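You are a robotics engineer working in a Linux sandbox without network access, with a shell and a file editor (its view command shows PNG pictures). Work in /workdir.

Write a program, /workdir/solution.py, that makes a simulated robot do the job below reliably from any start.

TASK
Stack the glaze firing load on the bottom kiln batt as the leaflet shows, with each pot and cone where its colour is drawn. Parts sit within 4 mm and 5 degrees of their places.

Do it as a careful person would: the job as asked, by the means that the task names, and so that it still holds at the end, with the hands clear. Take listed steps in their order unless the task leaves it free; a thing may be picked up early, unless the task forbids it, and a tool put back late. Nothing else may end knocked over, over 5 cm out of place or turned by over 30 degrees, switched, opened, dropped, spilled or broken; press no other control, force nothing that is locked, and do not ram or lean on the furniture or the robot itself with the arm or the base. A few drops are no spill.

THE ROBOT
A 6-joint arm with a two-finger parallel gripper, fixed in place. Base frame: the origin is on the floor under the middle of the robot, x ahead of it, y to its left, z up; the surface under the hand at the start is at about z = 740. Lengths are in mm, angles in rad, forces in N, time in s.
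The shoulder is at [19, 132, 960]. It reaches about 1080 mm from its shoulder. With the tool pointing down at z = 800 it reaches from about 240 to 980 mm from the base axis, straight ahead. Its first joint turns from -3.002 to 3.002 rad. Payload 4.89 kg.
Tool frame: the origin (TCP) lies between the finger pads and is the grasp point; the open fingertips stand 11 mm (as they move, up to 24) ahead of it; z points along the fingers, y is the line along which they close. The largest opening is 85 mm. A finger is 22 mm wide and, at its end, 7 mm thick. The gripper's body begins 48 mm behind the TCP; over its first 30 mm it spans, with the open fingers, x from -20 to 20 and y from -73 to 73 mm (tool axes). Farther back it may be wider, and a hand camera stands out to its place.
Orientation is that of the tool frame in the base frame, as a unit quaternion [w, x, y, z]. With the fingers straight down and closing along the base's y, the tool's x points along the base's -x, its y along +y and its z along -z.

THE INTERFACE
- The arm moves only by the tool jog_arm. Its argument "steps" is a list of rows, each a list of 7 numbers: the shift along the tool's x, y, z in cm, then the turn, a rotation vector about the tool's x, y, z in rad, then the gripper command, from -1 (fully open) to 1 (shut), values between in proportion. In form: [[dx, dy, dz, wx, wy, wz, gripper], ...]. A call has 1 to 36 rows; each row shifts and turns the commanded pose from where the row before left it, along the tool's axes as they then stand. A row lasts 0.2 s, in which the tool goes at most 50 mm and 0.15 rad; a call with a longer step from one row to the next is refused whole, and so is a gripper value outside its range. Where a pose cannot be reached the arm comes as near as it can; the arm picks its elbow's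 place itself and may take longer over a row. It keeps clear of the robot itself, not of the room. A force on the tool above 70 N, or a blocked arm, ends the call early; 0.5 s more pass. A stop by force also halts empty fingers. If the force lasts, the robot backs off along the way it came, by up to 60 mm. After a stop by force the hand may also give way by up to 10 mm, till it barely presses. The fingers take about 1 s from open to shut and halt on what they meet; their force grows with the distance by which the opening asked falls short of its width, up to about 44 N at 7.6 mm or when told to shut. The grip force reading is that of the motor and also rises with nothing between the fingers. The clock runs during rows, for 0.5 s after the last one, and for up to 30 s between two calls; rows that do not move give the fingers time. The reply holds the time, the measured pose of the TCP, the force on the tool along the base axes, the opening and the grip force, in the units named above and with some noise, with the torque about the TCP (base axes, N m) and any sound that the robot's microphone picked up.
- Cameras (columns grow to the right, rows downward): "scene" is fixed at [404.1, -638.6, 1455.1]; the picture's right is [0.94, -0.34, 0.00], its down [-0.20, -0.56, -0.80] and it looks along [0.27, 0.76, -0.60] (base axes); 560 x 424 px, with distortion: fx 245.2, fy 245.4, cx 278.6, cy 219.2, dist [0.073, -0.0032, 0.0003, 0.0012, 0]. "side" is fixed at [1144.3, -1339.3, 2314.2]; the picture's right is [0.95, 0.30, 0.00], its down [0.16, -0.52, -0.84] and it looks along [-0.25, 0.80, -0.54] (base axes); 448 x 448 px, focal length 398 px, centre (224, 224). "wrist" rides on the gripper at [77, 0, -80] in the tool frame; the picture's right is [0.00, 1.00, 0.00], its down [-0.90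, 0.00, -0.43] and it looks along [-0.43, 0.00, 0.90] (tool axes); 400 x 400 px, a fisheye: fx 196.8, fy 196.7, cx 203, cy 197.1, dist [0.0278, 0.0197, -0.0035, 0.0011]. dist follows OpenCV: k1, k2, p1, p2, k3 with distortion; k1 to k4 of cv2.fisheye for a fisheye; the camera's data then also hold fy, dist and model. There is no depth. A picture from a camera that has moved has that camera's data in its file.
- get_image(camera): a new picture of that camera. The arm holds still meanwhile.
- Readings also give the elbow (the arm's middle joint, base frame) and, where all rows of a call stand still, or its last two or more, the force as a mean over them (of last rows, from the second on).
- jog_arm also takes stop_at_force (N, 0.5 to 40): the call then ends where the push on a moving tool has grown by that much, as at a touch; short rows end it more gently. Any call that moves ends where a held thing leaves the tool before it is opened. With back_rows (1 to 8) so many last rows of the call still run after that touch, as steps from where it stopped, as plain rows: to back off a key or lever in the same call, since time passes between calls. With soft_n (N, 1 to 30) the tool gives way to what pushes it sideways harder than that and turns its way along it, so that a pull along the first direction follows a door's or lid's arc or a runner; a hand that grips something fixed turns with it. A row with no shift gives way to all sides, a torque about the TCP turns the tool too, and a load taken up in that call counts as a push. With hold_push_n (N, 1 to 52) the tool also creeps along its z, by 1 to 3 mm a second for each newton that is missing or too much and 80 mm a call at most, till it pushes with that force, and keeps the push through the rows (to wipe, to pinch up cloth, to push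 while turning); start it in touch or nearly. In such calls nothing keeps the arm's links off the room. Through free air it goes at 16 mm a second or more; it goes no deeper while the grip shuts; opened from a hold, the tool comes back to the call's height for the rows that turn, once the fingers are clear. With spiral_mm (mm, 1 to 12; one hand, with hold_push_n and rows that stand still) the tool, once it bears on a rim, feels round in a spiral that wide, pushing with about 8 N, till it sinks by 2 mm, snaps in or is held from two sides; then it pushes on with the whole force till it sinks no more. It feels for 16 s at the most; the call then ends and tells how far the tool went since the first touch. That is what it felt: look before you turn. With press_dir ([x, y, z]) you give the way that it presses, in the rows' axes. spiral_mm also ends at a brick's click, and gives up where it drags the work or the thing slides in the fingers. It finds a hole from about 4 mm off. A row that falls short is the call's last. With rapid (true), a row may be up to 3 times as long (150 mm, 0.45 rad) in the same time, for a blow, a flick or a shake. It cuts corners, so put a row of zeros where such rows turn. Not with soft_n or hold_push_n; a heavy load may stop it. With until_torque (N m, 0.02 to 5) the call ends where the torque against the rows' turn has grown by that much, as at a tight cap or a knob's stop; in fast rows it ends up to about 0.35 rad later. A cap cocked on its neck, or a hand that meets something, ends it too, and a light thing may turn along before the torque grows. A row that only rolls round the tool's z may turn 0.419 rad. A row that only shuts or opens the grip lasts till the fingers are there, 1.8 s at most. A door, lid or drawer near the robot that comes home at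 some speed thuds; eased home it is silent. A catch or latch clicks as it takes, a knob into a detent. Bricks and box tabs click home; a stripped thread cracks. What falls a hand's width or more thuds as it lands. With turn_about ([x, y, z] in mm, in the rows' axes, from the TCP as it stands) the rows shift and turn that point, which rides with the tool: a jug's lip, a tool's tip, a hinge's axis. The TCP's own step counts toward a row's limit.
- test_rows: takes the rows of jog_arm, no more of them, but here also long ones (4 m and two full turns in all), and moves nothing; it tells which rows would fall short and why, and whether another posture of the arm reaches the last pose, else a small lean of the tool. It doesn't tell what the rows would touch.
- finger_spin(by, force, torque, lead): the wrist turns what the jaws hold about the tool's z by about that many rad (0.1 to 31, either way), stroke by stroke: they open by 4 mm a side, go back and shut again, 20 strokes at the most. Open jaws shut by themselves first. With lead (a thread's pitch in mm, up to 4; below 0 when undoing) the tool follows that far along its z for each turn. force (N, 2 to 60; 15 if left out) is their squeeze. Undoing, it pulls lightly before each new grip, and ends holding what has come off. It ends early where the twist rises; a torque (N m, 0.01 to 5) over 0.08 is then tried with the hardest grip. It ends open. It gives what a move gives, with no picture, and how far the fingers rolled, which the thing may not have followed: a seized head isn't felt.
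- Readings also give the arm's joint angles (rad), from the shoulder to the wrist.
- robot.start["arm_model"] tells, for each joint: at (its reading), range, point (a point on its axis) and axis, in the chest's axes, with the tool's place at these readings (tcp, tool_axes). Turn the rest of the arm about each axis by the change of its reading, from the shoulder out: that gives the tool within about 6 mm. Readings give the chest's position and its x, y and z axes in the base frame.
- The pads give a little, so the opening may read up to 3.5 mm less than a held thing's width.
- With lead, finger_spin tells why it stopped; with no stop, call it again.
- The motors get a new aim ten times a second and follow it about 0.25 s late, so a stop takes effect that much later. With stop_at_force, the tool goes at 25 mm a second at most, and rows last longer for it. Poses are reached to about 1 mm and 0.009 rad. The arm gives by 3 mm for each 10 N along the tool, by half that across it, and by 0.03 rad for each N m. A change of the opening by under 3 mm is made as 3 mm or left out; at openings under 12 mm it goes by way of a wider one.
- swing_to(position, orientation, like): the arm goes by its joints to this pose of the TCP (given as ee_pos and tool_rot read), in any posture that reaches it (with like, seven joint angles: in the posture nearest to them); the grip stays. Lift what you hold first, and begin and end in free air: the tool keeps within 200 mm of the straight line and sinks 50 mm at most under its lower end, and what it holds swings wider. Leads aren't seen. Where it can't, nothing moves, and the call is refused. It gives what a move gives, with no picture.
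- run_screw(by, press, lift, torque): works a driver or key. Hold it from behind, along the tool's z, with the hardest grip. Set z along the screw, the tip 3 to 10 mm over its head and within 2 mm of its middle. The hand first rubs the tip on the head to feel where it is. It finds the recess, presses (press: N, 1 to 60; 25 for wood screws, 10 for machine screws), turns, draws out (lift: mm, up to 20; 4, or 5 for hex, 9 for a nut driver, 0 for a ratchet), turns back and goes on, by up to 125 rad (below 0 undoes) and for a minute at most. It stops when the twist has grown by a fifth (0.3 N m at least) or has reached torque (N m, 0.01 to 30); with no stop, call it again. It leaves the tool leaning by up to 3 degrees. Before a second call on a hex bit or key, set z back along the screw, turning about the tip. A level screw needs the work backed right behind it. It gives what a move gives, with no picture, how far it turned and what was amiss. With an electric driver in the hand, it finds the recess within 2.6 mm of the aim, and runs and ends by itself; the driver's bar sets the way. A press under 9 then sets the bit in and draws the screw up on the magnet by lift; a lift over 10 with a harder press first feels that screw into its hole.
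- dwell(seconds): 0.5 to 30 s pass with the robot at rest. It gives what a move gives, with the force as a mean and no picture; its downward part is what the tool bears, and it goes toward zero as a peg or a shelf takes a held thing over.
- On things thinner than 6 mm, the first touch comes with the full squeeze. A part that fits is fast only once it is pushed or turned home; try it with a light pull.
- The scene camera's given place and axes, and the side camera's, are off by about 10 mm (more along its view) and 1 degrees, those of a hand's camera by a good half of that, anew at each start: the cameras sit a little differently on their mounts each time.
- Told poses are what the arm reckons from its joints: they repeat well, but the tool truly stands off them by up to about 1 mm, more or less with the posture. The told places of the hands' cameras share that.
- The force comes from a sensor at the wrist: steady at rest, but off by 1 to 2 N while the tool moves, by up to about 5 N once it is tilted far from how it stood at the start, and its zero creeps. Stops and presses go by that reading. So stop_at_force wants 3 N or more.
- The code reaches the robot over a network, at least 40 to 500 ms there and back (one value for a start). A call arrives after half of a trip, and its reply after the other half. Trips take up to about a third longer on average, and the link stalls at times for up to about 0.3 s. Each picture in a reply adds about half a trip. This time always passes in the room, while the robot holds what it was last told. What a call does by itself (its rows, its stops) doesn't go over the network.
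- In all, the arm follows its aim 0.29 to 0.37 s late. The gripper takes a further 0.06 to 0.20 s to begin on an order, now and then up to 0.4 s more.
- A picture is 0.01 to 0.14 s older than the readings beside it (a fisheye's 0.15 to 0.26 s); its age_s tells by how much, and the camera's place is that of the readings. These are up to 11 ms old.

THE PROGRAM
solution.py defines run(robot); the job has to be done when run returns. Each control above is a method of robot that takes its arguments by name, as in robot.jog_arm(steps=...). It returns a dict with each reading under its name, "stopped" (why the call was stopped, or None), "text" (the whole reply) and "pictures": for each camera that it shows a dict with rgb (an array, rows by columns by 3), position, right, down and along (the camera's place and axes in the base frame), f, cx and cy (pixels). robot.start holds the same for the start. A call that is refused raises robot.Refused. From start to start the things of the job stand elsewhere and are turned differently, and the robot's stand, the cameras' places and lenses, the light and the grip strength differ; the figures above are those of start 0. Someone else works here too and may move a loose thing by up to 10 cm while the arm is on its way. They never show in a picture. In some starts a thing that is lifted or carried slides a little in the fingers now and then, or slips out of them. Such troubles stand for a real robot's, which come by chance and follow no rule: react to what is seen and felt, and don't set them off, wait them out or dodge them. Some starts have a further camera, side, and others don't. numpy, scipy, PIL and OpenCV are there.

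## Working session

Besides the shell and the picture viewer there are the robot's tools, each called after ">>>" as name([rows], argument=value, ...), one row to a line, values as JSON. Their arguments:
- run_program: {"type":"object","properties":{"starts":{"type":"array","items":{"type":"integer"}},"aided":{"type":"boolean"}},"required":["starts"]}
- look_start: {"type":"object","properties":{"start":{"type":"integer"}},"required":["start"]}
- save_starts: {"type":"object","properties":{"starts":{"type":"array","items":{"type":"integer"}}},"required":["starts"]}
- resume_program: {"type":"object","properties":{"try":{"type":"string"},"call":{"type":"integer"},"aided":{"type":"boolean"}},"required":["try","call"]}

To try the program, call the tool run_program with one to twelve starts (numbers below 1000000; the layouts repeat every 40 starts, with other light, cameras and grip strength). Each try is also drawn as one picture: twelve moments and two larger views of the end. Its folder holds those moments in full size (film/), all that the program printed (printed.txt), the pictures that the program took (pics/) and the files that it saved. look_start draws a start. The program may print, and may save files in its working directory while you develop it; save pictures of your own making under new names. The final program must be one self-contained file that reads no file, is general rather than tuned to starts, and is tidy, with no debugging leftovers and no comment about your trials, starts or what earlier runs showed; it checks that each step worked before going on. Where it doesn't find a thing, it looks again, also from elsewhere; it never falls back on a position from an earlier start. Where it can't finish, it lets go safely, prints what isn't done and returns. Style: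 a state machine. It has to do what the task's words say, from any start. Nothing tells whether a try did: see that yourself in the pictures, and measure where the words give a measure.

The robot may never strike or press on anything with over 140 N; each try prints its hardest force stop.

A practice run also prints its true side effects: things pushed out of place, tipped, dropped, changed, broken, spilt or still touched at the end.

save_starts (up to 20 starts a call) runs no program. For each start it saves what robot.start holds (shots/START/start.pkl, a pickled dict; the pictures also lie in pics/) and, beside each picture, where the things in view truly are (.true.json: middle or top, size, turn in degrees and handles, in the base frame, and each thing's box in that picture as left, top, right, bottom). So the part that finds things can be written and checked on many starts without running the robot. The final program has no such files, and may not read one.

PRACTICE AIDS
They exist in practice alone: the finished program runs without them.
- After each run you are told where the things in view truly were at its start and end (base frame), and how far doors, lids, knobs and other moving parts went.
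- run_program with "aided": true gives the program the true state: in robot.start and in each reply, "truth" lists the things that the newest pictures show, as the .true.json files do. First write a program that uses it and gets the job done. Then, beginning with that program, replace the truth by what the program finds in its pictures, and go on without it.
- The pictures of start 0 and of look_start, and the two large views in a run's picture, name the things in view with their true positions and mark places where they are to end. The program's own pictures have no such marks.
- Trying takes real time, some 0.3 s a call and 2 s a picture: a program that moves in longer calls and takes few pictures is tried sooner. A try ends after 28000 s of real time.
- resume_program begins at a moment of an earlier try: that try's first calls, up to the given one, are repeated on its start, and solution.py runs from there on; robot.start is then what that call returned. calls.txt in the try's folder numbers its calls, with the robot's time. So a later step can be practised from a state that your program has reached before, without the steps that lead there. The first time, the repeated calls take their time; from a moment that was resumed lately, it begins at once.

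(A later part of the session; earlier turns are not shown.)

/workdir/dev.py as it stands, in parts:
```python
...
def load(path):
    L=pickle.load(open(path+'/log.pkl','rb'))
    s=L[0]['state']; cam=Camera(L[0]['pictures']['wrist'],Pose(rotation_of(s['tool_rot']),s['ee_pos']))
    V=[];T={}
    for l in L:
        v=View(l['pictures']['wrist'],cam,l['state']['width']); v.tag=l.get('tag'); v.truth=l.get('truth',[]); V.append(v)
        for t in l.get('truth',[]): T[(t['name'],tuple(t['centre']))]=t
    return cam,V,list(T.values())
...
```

View /workdir/v/a.png

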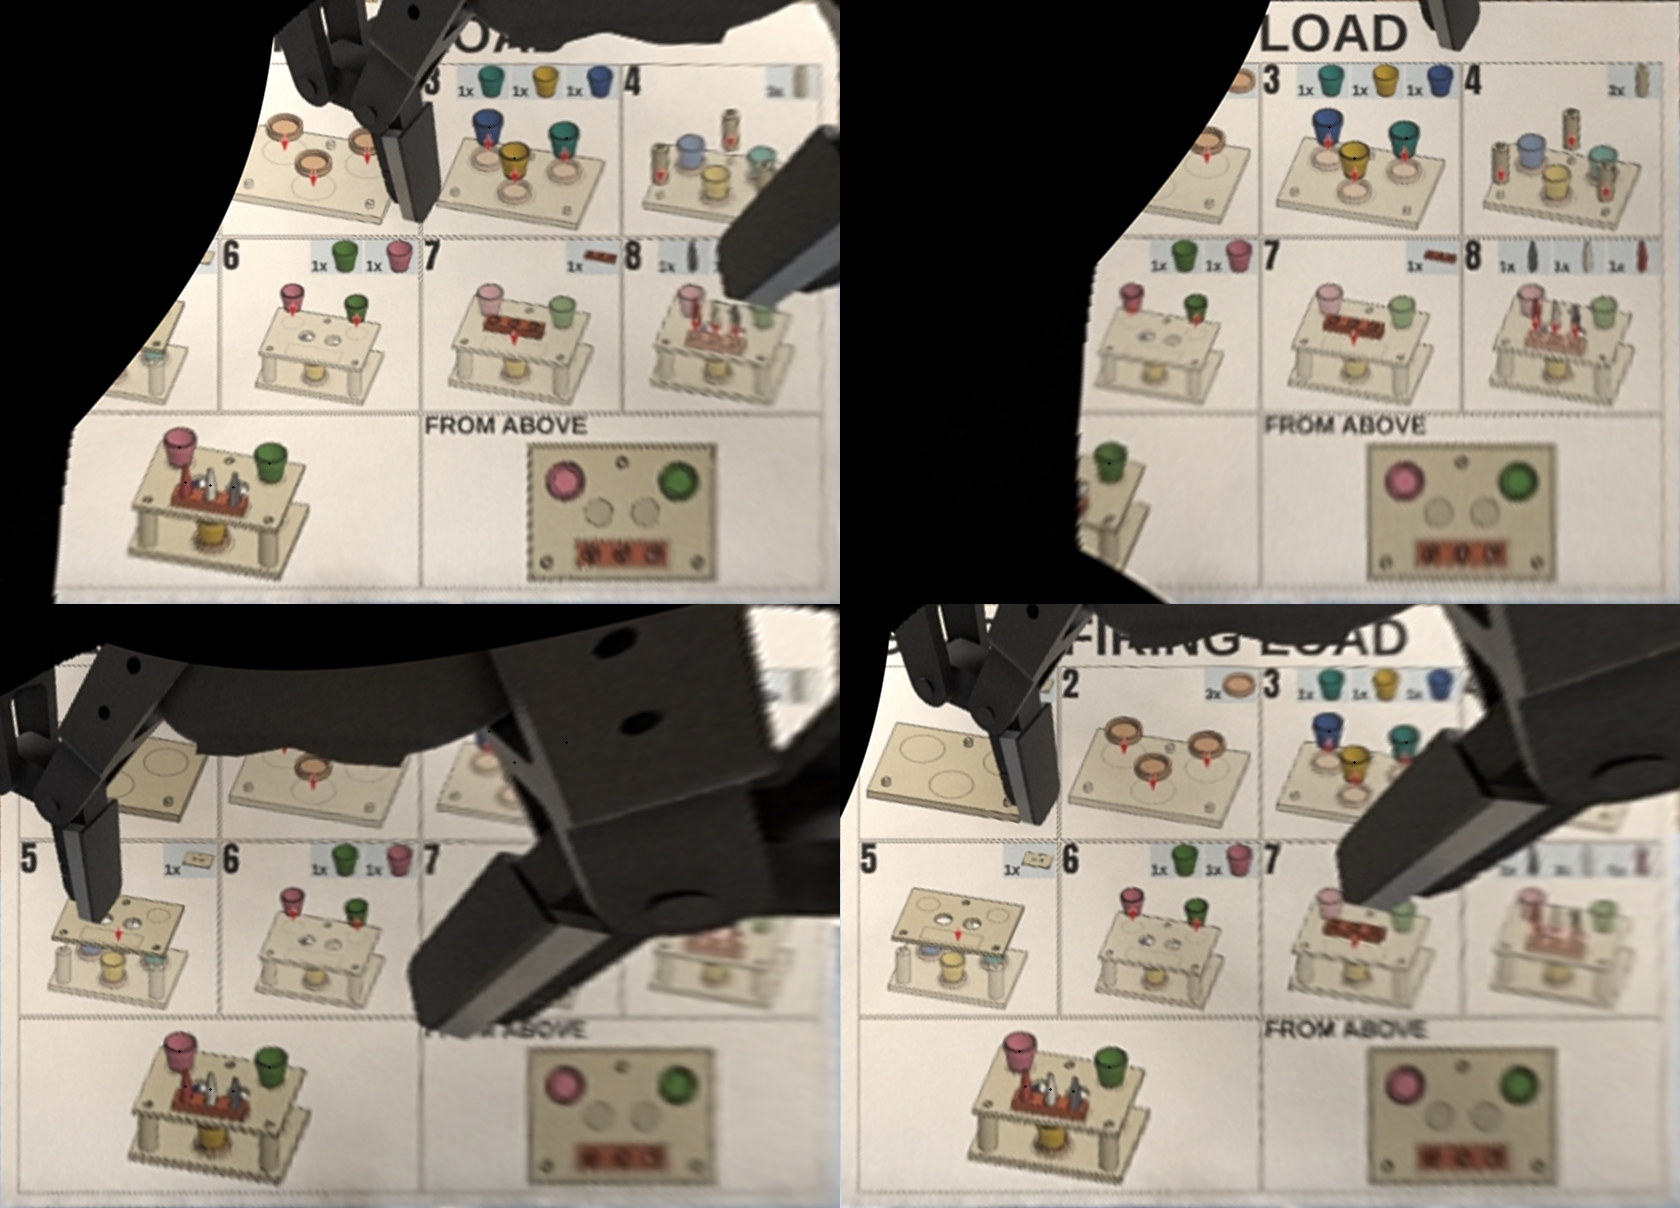

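```bash
cd /workdir; cat collect_run.py; df -h /workdir | tail -1; python - <<'E'
import pickle,numpy as np
S=set()
for s in range(40):
    st=pickle.load(open(f'shots/{s}/start.pkl','rb'))
    m=st['arm_model']
    j=m['joints'][0] if 'joints' in m else m
    S.add(str(np.round(st['chest position']))+str(j['point'])+str(st['pictures']['wrist']['rgb'].shape)+st['pictures']['wrist']['model'])
print(S); print(m)
E
```

```text
def run(robot):
    a = Arm(robot)
    a.line(a.T.shifted([0,0,1130-a.T.p[2]]))
    th={}
    for az,d in [(-15,90),(20,90),(55,90),(40,-90),(5,-90),(-25,-90)]:
        az=np.radians(az); p=ARM_FOOT+heading(az)*640; p[2]=1130
        a.joint(Pose(tool_rotation(az+np.radians(d)),p))
        for t in a.shot('over')['truth']: th[t['name']]=t
    sh=th['perforated shelf']; yaw=np.radians(round(sh['yaw']/45)*45); u=heading(yaw); n=heading(yaw-np.pi/2)
    o=np.array(sh['centre'])-277*u-153*n
    b=np.array(th['bottom kiln batt']['centre'])
    def go(T,tag):
        while True:
            q=joints_for(T)
            if q is not None and q[1]<1.1: break
            d=T.p-ARM_FOOT; d[2]=0
            if np.linalg.norm(d)<450: print('skip',tag); return
            T=T.shifted(-unit(d)*10)
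        a.joint(T); a.shot(tag)
    first=True
    for row,us in ((230,(-420,-280,-140,0,140,280)),(330,(350,200,-200,-350))):
      for k,uu in enumerate(us):
        p=o+u*uu+n*row; p[2]=930
        az=np.arctan2(p[1],p[0]-60)
        T=Pose(tool_rotation(az if row==230 else az-np.pi/2),p)
        if first: a.joint(T.shifted([0,0,120])); first=False
        go(T,'survey')
    az=np.arctan2(b[1],b[0]-60)
    for dy,z,lean in [(-140,900,0),(-70,870,0),(0,900,.3),(70,930,0),(140,870,0),(0,860,0)]:
        R=tool_rotation(az+np.radians(dy),lean,az)
        look=R@LOOK
        p=b-look*(z+80-750)/-look[2]-R@CAM+ (R@[1,0,0])*-20
        go(Pose(R,p),'calib')
    a.line(a.T.shifted([0,0,100]))
    if abs(b[0]-774)<2 and abs(b[1]-35)<2:
        def close(t,yaw,lean,d,dz=0):
            R=tool_rotation(np.radians(yaw),np.radians(lean)); T=Pose(R,np.array(t)-R@LOOK*d-R@CAM+[0,0,dz])
            H=Pose(R,[T.p[0],T.p[1],930])
            if joints_for(T) is None or joints_for(H) is None or joints_for(T)[1]>1.15: print('no',t,yaw); return
            a.joint(H); a.line(T); a.shot('close'); a.line(H); print(T.p.round())
        close((826,335,790),0,30,135,25)
        close((826,275,790),70,30,135,25)
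        close((826,335,790),120,30,135,25)
        close((826,335,780),170,0,140,20)
        close((728,-123,780),-140,30,140,25)
        close((729,-231,755),-20,10,135,10)
        close((610,29,790),-100,35,140,25)
        close((850,60,755),60,30,135,15)
        close((774,35,755),150,30,165,15)
    a.save()
/dev/vda        252G  1.8G   80G   3% /
{'[  0.   0. 960.][[60.0, 0.0, 0.0], [163.1, 91.7, 0.0], [163.1, 91.7, 0.0], [113.4, -49.5, 418.8], [368.5, -336.3, 338.8], [463.4, -251.9, 338.8], [529.9, -326.6, 238.8]](400, 400, 3)fisheye', '[  0.  -0. 960.][[60.0, 0.0, 0.0], [161.6, 93.3, 0.0], [161.6, 93.3, 0.0], [99.2, -32.3, 422.0], [342.0, -296.7, 264.3], [435.5, -210.8, 264.3], [503.2, -284.4, 164.4]](400, 400, 3)fisheye', '[  0.  -0. 960.][[60.0, 0.0, 0.0], [-14.4, 116.2, 0.0], [-14.4, 116.2, 0.0], [83.4, 23.3, 423.8], [410.2, 232.7, 369.4], [341.7, 339.6, 369.4], [426.0, 393.6, 269.4]](400, 400, 3)fisheye', '[ -0.   0. 960.][[60.0, 0.0, 0.0], [19.4, 131.9, 0.0], [19.4, 131.9, 0.0], [-36.6, -22.4, 413.3], [329.4, 90.3, 329.7], [292.1, 211.7, 329.7], [387.7, 241.1, 229.8]](400, 400, 3)fisheye', '[ -0.   0. 960.][[60.0, 0.0, 0.0], [29.0, 134.5, 0.0], [29.0, 134.5, 0.0], [123.2, 21.7, 419.8], [491.5, 106.6, 315.7], [463.0, 230.3, 315.7], [560.3, 252.8, 215.5]](400, 400, 3)fisheye', '[  0.  -0. 960.][[60.0, 0.0, 0.0], [177.2, 72.9, 0.0], [177.2, 72.9, 0.0], [106.8, -62.1, 417.9], [304.6, -380.2, 302.4], [412.5, -313.1, 302.4], [465.3, -398.0, 202.3]](400, 400, 3)fisheye', '[ -0.   0. 960.][[60.0, 0.0, 0.0], [128.9, 119.6, 0.0], [128.9, 119.6, 0.0], [102.8, -16.6, 422.6], [423.1, -201.2, 292.4], [486.5, -91.2, 292.4], [573.2, -141.1, 192.4]](400, 400, 3)fisheye', '[ -0.  -0. 960.][[60.0, 0.0, 0.0], [173.9, 77.9, 0.0], [173.9, 77.9, 0.0], [-5.4, 108.1, 405.9], [210.8, -208.0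, 322.3], [315.6, -136.3, 322.3], [372.1, -218.9, 222.3]](400, 400, 3)fisheye', '[ -0.   0. 960.][[60.0, 0.0, 0.0], [151.6, 103.2, 0.0], [151.6, 103.2, 0.0], [74.3, -3.4, 424.8], [341.4, -240.5, 263.2], [425.7, -145.5, 263.2], [500.5, -212.0, 163.3]](400, 400, 3)fisheye', '[ -0.   0. 960.][[60.0, 0.0, 0.0], [92.3, 134.2, 0.0], [92.3, 134.2, 0.0], [96.3, -1.5, 423.5], [466.0, -90.5, 328.2], [495.7, 33.0, 328.2], [592.9, 9.6, 228.1]](400, 400, 3)fisheye', '[  0.   0. 960.][[60.0, 0.0, 0.0], [125.7, 121.4, 0.0], [125.7, 121.4, 0.0], [82.0, -3.9, 424.5], [412.5, -182.7, 313.1], [473.0, -71.0, 313.1], [560.9, -118.6, 213.1]](400, 400, 3)fisheye', '[  0.   0. 960.][[60.0, 0.0, 0.0], [17.5, 131.3, 0.0], [17.5, 131.3, 0.0], [-7.4, -14.5, 419.4], [345.9, 100.0, 294.0], [306.8, 220.8, 294.0], [401.9, 251.6, 194.1]](400, 400, 3)fisheye', '[ -0.  -0. 960.][[60.0, 0.0, 0.0], [20.3, 132.2, 0.0], [20.3, 132.2, 0.0], [29.6, -1.8, 424.0], [377.1, 102.5, 275.6], [340.5, 224.2, 275.6], [436.3, 252.9, 175.6]](400, 400, 3)fisheye', '[  0.   0. 960.][[60.0, 0.0, 0.0], [115.2, 126.5, 0.0], [115.2, 126.5, 0.0], [111.0, -14.6, 421.7], [465.5, -169.3, 357.8], [516.2, -52.8, 357.8], [607.9, -92.9, 257.9]](400, 400, 3)fisheye', '[ -0.   0. 960.][[60.0, 0.0, 0.0], [171.3, 81.5, 0.0], [171.3, 81.5, 0.0], [110.9, -57.7, 418.0], [340.1, -370.8, 362.7], [442.6, -295.8, 362.7], [501.7, -376.5, 262.8]](400, 400, 3)fisheye', '[ -0.   0. 960.][[60.0, 0.0, 0.0], [25.0, 133.5, 0.0], [25.0, 133.5, 0.0], [129.2, 25.4, 418.6], [494.8, 121.2, 314.6], [462.6, 244.1, 314.6], [559.4, 269.1, 214.6]](400, 400, 3)fisheye', '[ -0.  -0. 960.][[60.0, 0.0, 0.0], [48.2, 137.5, 0.0], [48.2, 137.5, 0.0], [71.6, 8.0, 424.8], [443.8, 40.0, 306.1], [432.9, 166.5, 306.1], [532.5, 174.8, 206.1]](400, 400, 3)fisheye', '[ -0.   0. 960.][[60.0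, 0.0, 0.0], [156.9, 98.3, 0.0], [156.9, 98.3, 0.0], [124.0, -53.3, 416.8], [388.0, -313.7, 289.6], [477.2, -223.3, 289.6], [548.4, -293.5, 189.6]](400, 400, 3)fisheye', '[ -0.  -0. 960.][[60.0, 0.0, 0.0], [156.4, 98.7, 0.0], [156.4, 98.7, 0.0], [72.9, -2.8, 424.9], [350.0, -273.4, 364.3], [438.7, -182.5, 364.3], [510.3, -252.4, 264.3]](400, 400, 3)fisheye', '[ -0.  -0. 960.][[60.0, 0.0, 0.0], [-51.1, 81.9, 0.0], [-51.1, 81.9, 0.0], [59.8, 11.6, 424.9], [274.8, 303.2, 275.3], [172.6, 378.6, 275.3], [232.0, 459.0, 175.3]](400, 400, 3)fisheye', '[ -0.   0. 960.][[60.0, 0.0, 0.0], [170.9, 82.1, 0.0], [170.9, 82.1, 0.0], [9.5, 80.0, 414.4], [235.2, -224.9, 315.4], [337.3, -149.3, 315.4], [396.7, -229.7, 215.4]](400, 400, 3)fisheye', '[  0.   0. 960.][[60.0, 0.0, 0.0], [12.4, 129.5, 0.0], [12.4, 129.5, 0.0], [126.2, 31.8, 418.7], [464.3, 156.0, 264.1], [420.5, 275.2, 264.1], [514.4, 309.6, 164.1]](400, 400, 3)fisheye', '[ -0.  -0. 960.][[60.0, 0.0, 0.0], [143.4, 110.0, 0.0], [143.4, 110.0, 0.0], [49.9, 16.4, 424.6], [358.1, -217.3, 360.8], [434.8, -116.1, 360.8], [514.4, -176.5, 260.7]](400, 400, 3)fisheye', '[  0.  -0. 960.][[60.0, 0.0, 0.0], [129.5, 119.3, 0.0], [129.5, 119.3, 0.0], [98.6, -14.4, 423.1], [408.6, -194.9, 264.9], [472.5, -85.2, 264.9], [558.8, -135.4, 164.8]](400, 400, 3)fisheye', '[ -0.   0. 960.][[60.0, 0.0, 0.0], [158.4, 96.7, 0.0], [158.4, 96.7, 0.0], [133.2, -64.4, 413.7], [398.8, -334.7, 313.2], [489.3, -245.6, 313.2], [559.5, -317.0, 213.3]](400, 400, 3)fisheye', '[  0.   0. 960.][[60.0, 0.0, 0.0], [63.8, 137.9, 0.0], [63.8, 137.9, 0.0], [101.9, 5.8, 422.9], [467.2, -4.2, 281.3], [470.7, 122.7, 281.3], [570.7, 119.9, 181.2]](400, 400, 3)fisheye', '[ -0.  -0. 960.][[60.0, 0.0, 0.0], [161.7, 93.3, 0.0], [161.7, 93.3, 0.0], [2.2, 73.3, 414.7], [263.6, -211.6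, 350.1], [357.2, -125.8, 350.1], [424.5, -199.6, 250.1]](400, 400, 3)fisheye', '[ -0.   0. 960.][[60.0, 0.0, 0.0], [-33.3, 101.7, 0.0], [-33.3, 101.7, 0.0], [110.3, 55.6, 418.4], [389.6, 311.7, 318.2], [303.8, 405.3, 318.2], [377.5, 472.9, 218.2]](400, 400, 3)fisheye', '[ -0.  -0. 960.][[60.0, 0.0, 0.0], [2.8, 125.6, 0.0], [2.8, 125.6, 0.0], [134.5, 41.6, 416.4], [465.5, 192.4, 270.2], [412.8, 308.0, 270.2], [503.7, 349.5, 170.1]](400, 400, 3)fisheye', '[  0.   0. 960.][[60.0, 0.0, 0.0], [111.3, 128.1, 0.0], [111.3, 128.1, 0.0], [122.3, -17.4, 420.1], [461.5, -153.1, 278.0], [508.7, -35.2, 278.0], [601.6, -72.4, 178.1]](400, 400, 3)fisheye', '[  0.  -0. 960.][[60.0, 0.0, 0.0], [115.3, 126.4, 0.0], [115.3, 126.4, 0.0], [10.0, 29.5, 421.1], [350.5, -119.5, 296.6], [401.4, -3.2, 296.6], [493.1, -43.3, 196.7]](400, 400, 3)fisheye', '[  0.  -0. 960.][[60.0, 0.0, 0.0], [-12.4, 117.5, 0.0], [-12.4, 117.5, 0.0], [8.6, -23.4, 421.3], [330.9, 175.0, 319.1], [264.3, 283.1, 319.1], [349.5, 335.6, 219.1]](400, 400, 3)fisheye', '[ -0.   0. 960.][[60.0, 0.0, 0.0], [-4.2, 122.1, 0.0], [-4.2, 122.1, 0.0], [9.6, -18.6, 421.6], [349.9, 160.4, 345.4], [290.8, 272.8, 345.4], [379.3, 319.3, 245.3]](400, 400, 3)fisheye', '[  0.   0. 960.][[60.0, 0.0, 0.0], [180.5, 67.2, 0.0], [180.5, 67.2, 0.0], [7.0, 109.3, 407.3], [194.5, -226.8, 332.7], [305.4, -164.9, 332.7], [354.1, -252.2, 232.7]](400, 400, 3)fisheye', '[  0.   0. 960.][[60.0, 0.0, 0.0], [149.8, 104.8, 0.0], [149.8, 104.8, 0.0], [40.4, 26.0, 423.8], [325.3, -218.1, 310.5], [408.0, -121.7, 310.5], [483.8, -186.8, 210.5]](400, 400, 3)fisheye', '[  0.  -0. 960.][[60.0, 0.0, 0.0], [19.4, 131.9, 0.0], [19.4, 131.9, 0.0], [84.8, 15.0, 424.1], [431.6, 121.7, 275.5], [394.2, 243.0, 275.5], [489.8, 272.5, 175.5]](400, 400, 3)fisheye', '[  0.  -0.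 960.][[60.0, 0.0, 0.0], [136.3, 115.0, 0.0], [136.3, 115.0, 0.0], [142.0, -46.0, 414.5], [447.3, -248.5, 275.0], [517.5, -142.6, 275.0], [600.8, -197.8, 174.9]](400, 400, 3)fisheye', '[  0.   0. 960.][[60.0, 0.0, 0.0], [161.5, 93.5, 0.0], [161.5, 93.5, 0.0], [-16.4, 93.3, 407.6], [246.8, -192.4, 355.3], [340.2, -106.4, 355.3], [407.8, -179.9, 255.2]](400, 400, 3)fisheye', '[ -0.  -0. 960.][[60.0, 0.0, 0.0], [106.3, 130.0, 0.0], [106.3, 130.0, 0.0], [116.9, -12.8, 421.0], [455.0, -133.4, 263.7], [497.7, -13.7, 263.7], [591.9, -47.5, 163.8]](400, 400, 3)fisheye', '[  0.   0. 960.][[60.0, 0.0, 0.0], [-11.5, 118.0, 0.0], [-11.5, 118.0, 0.0], [127.0, 48.8, 416.9], [450.4, 244.8, 313.7], [384.6, 353.4, 313.7], [470.1, 405.2, 213.7]](400, 400, 3)fisheye'}
{'at': [0.56968, 0.07592, 0.0, 1.63415, 1.71025, 1.57115, 0.57055], 'range': [[-2.96706, 2.96706], [-1.65806, 1.95477], [0.0, 0.0], [0.03491, 2.86234], [-1.15192, 4.76475], [-2.96706, 2.96706], [-3.05433, 3.05433]], 'point': [[60.0, 0.0, 0.0], [-14.4, 116.2, 0.0], [-14.4, 116.2, 0.0], [83.4, 23.3, 423.8], [410.2, 232.7, 369.4], [341.7, 339.6, 369.4], [426.0, 393.6, 269.4]], 'axis': [[0.0, 0.0, 1.0], [-0.5394, 0.842, 0.0], [0.0, 0.0, 0.0], [-0.5394, 0.842, 0.0], [0.5394, -0.842, 0.0], [-0.842, -0.5394, -0.0002], [0.0004, -0.0002, -1.0]], 'slides': [False, False, False, False, False, False, False], 'tcp': [426.0, 393.5, 127.4], 'tool_axes': [[-1.0, 0.0008, -0.0004], [0.0008, 1.0, -0.0002], [0.0004, -0.0002, -1.0]]}
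```

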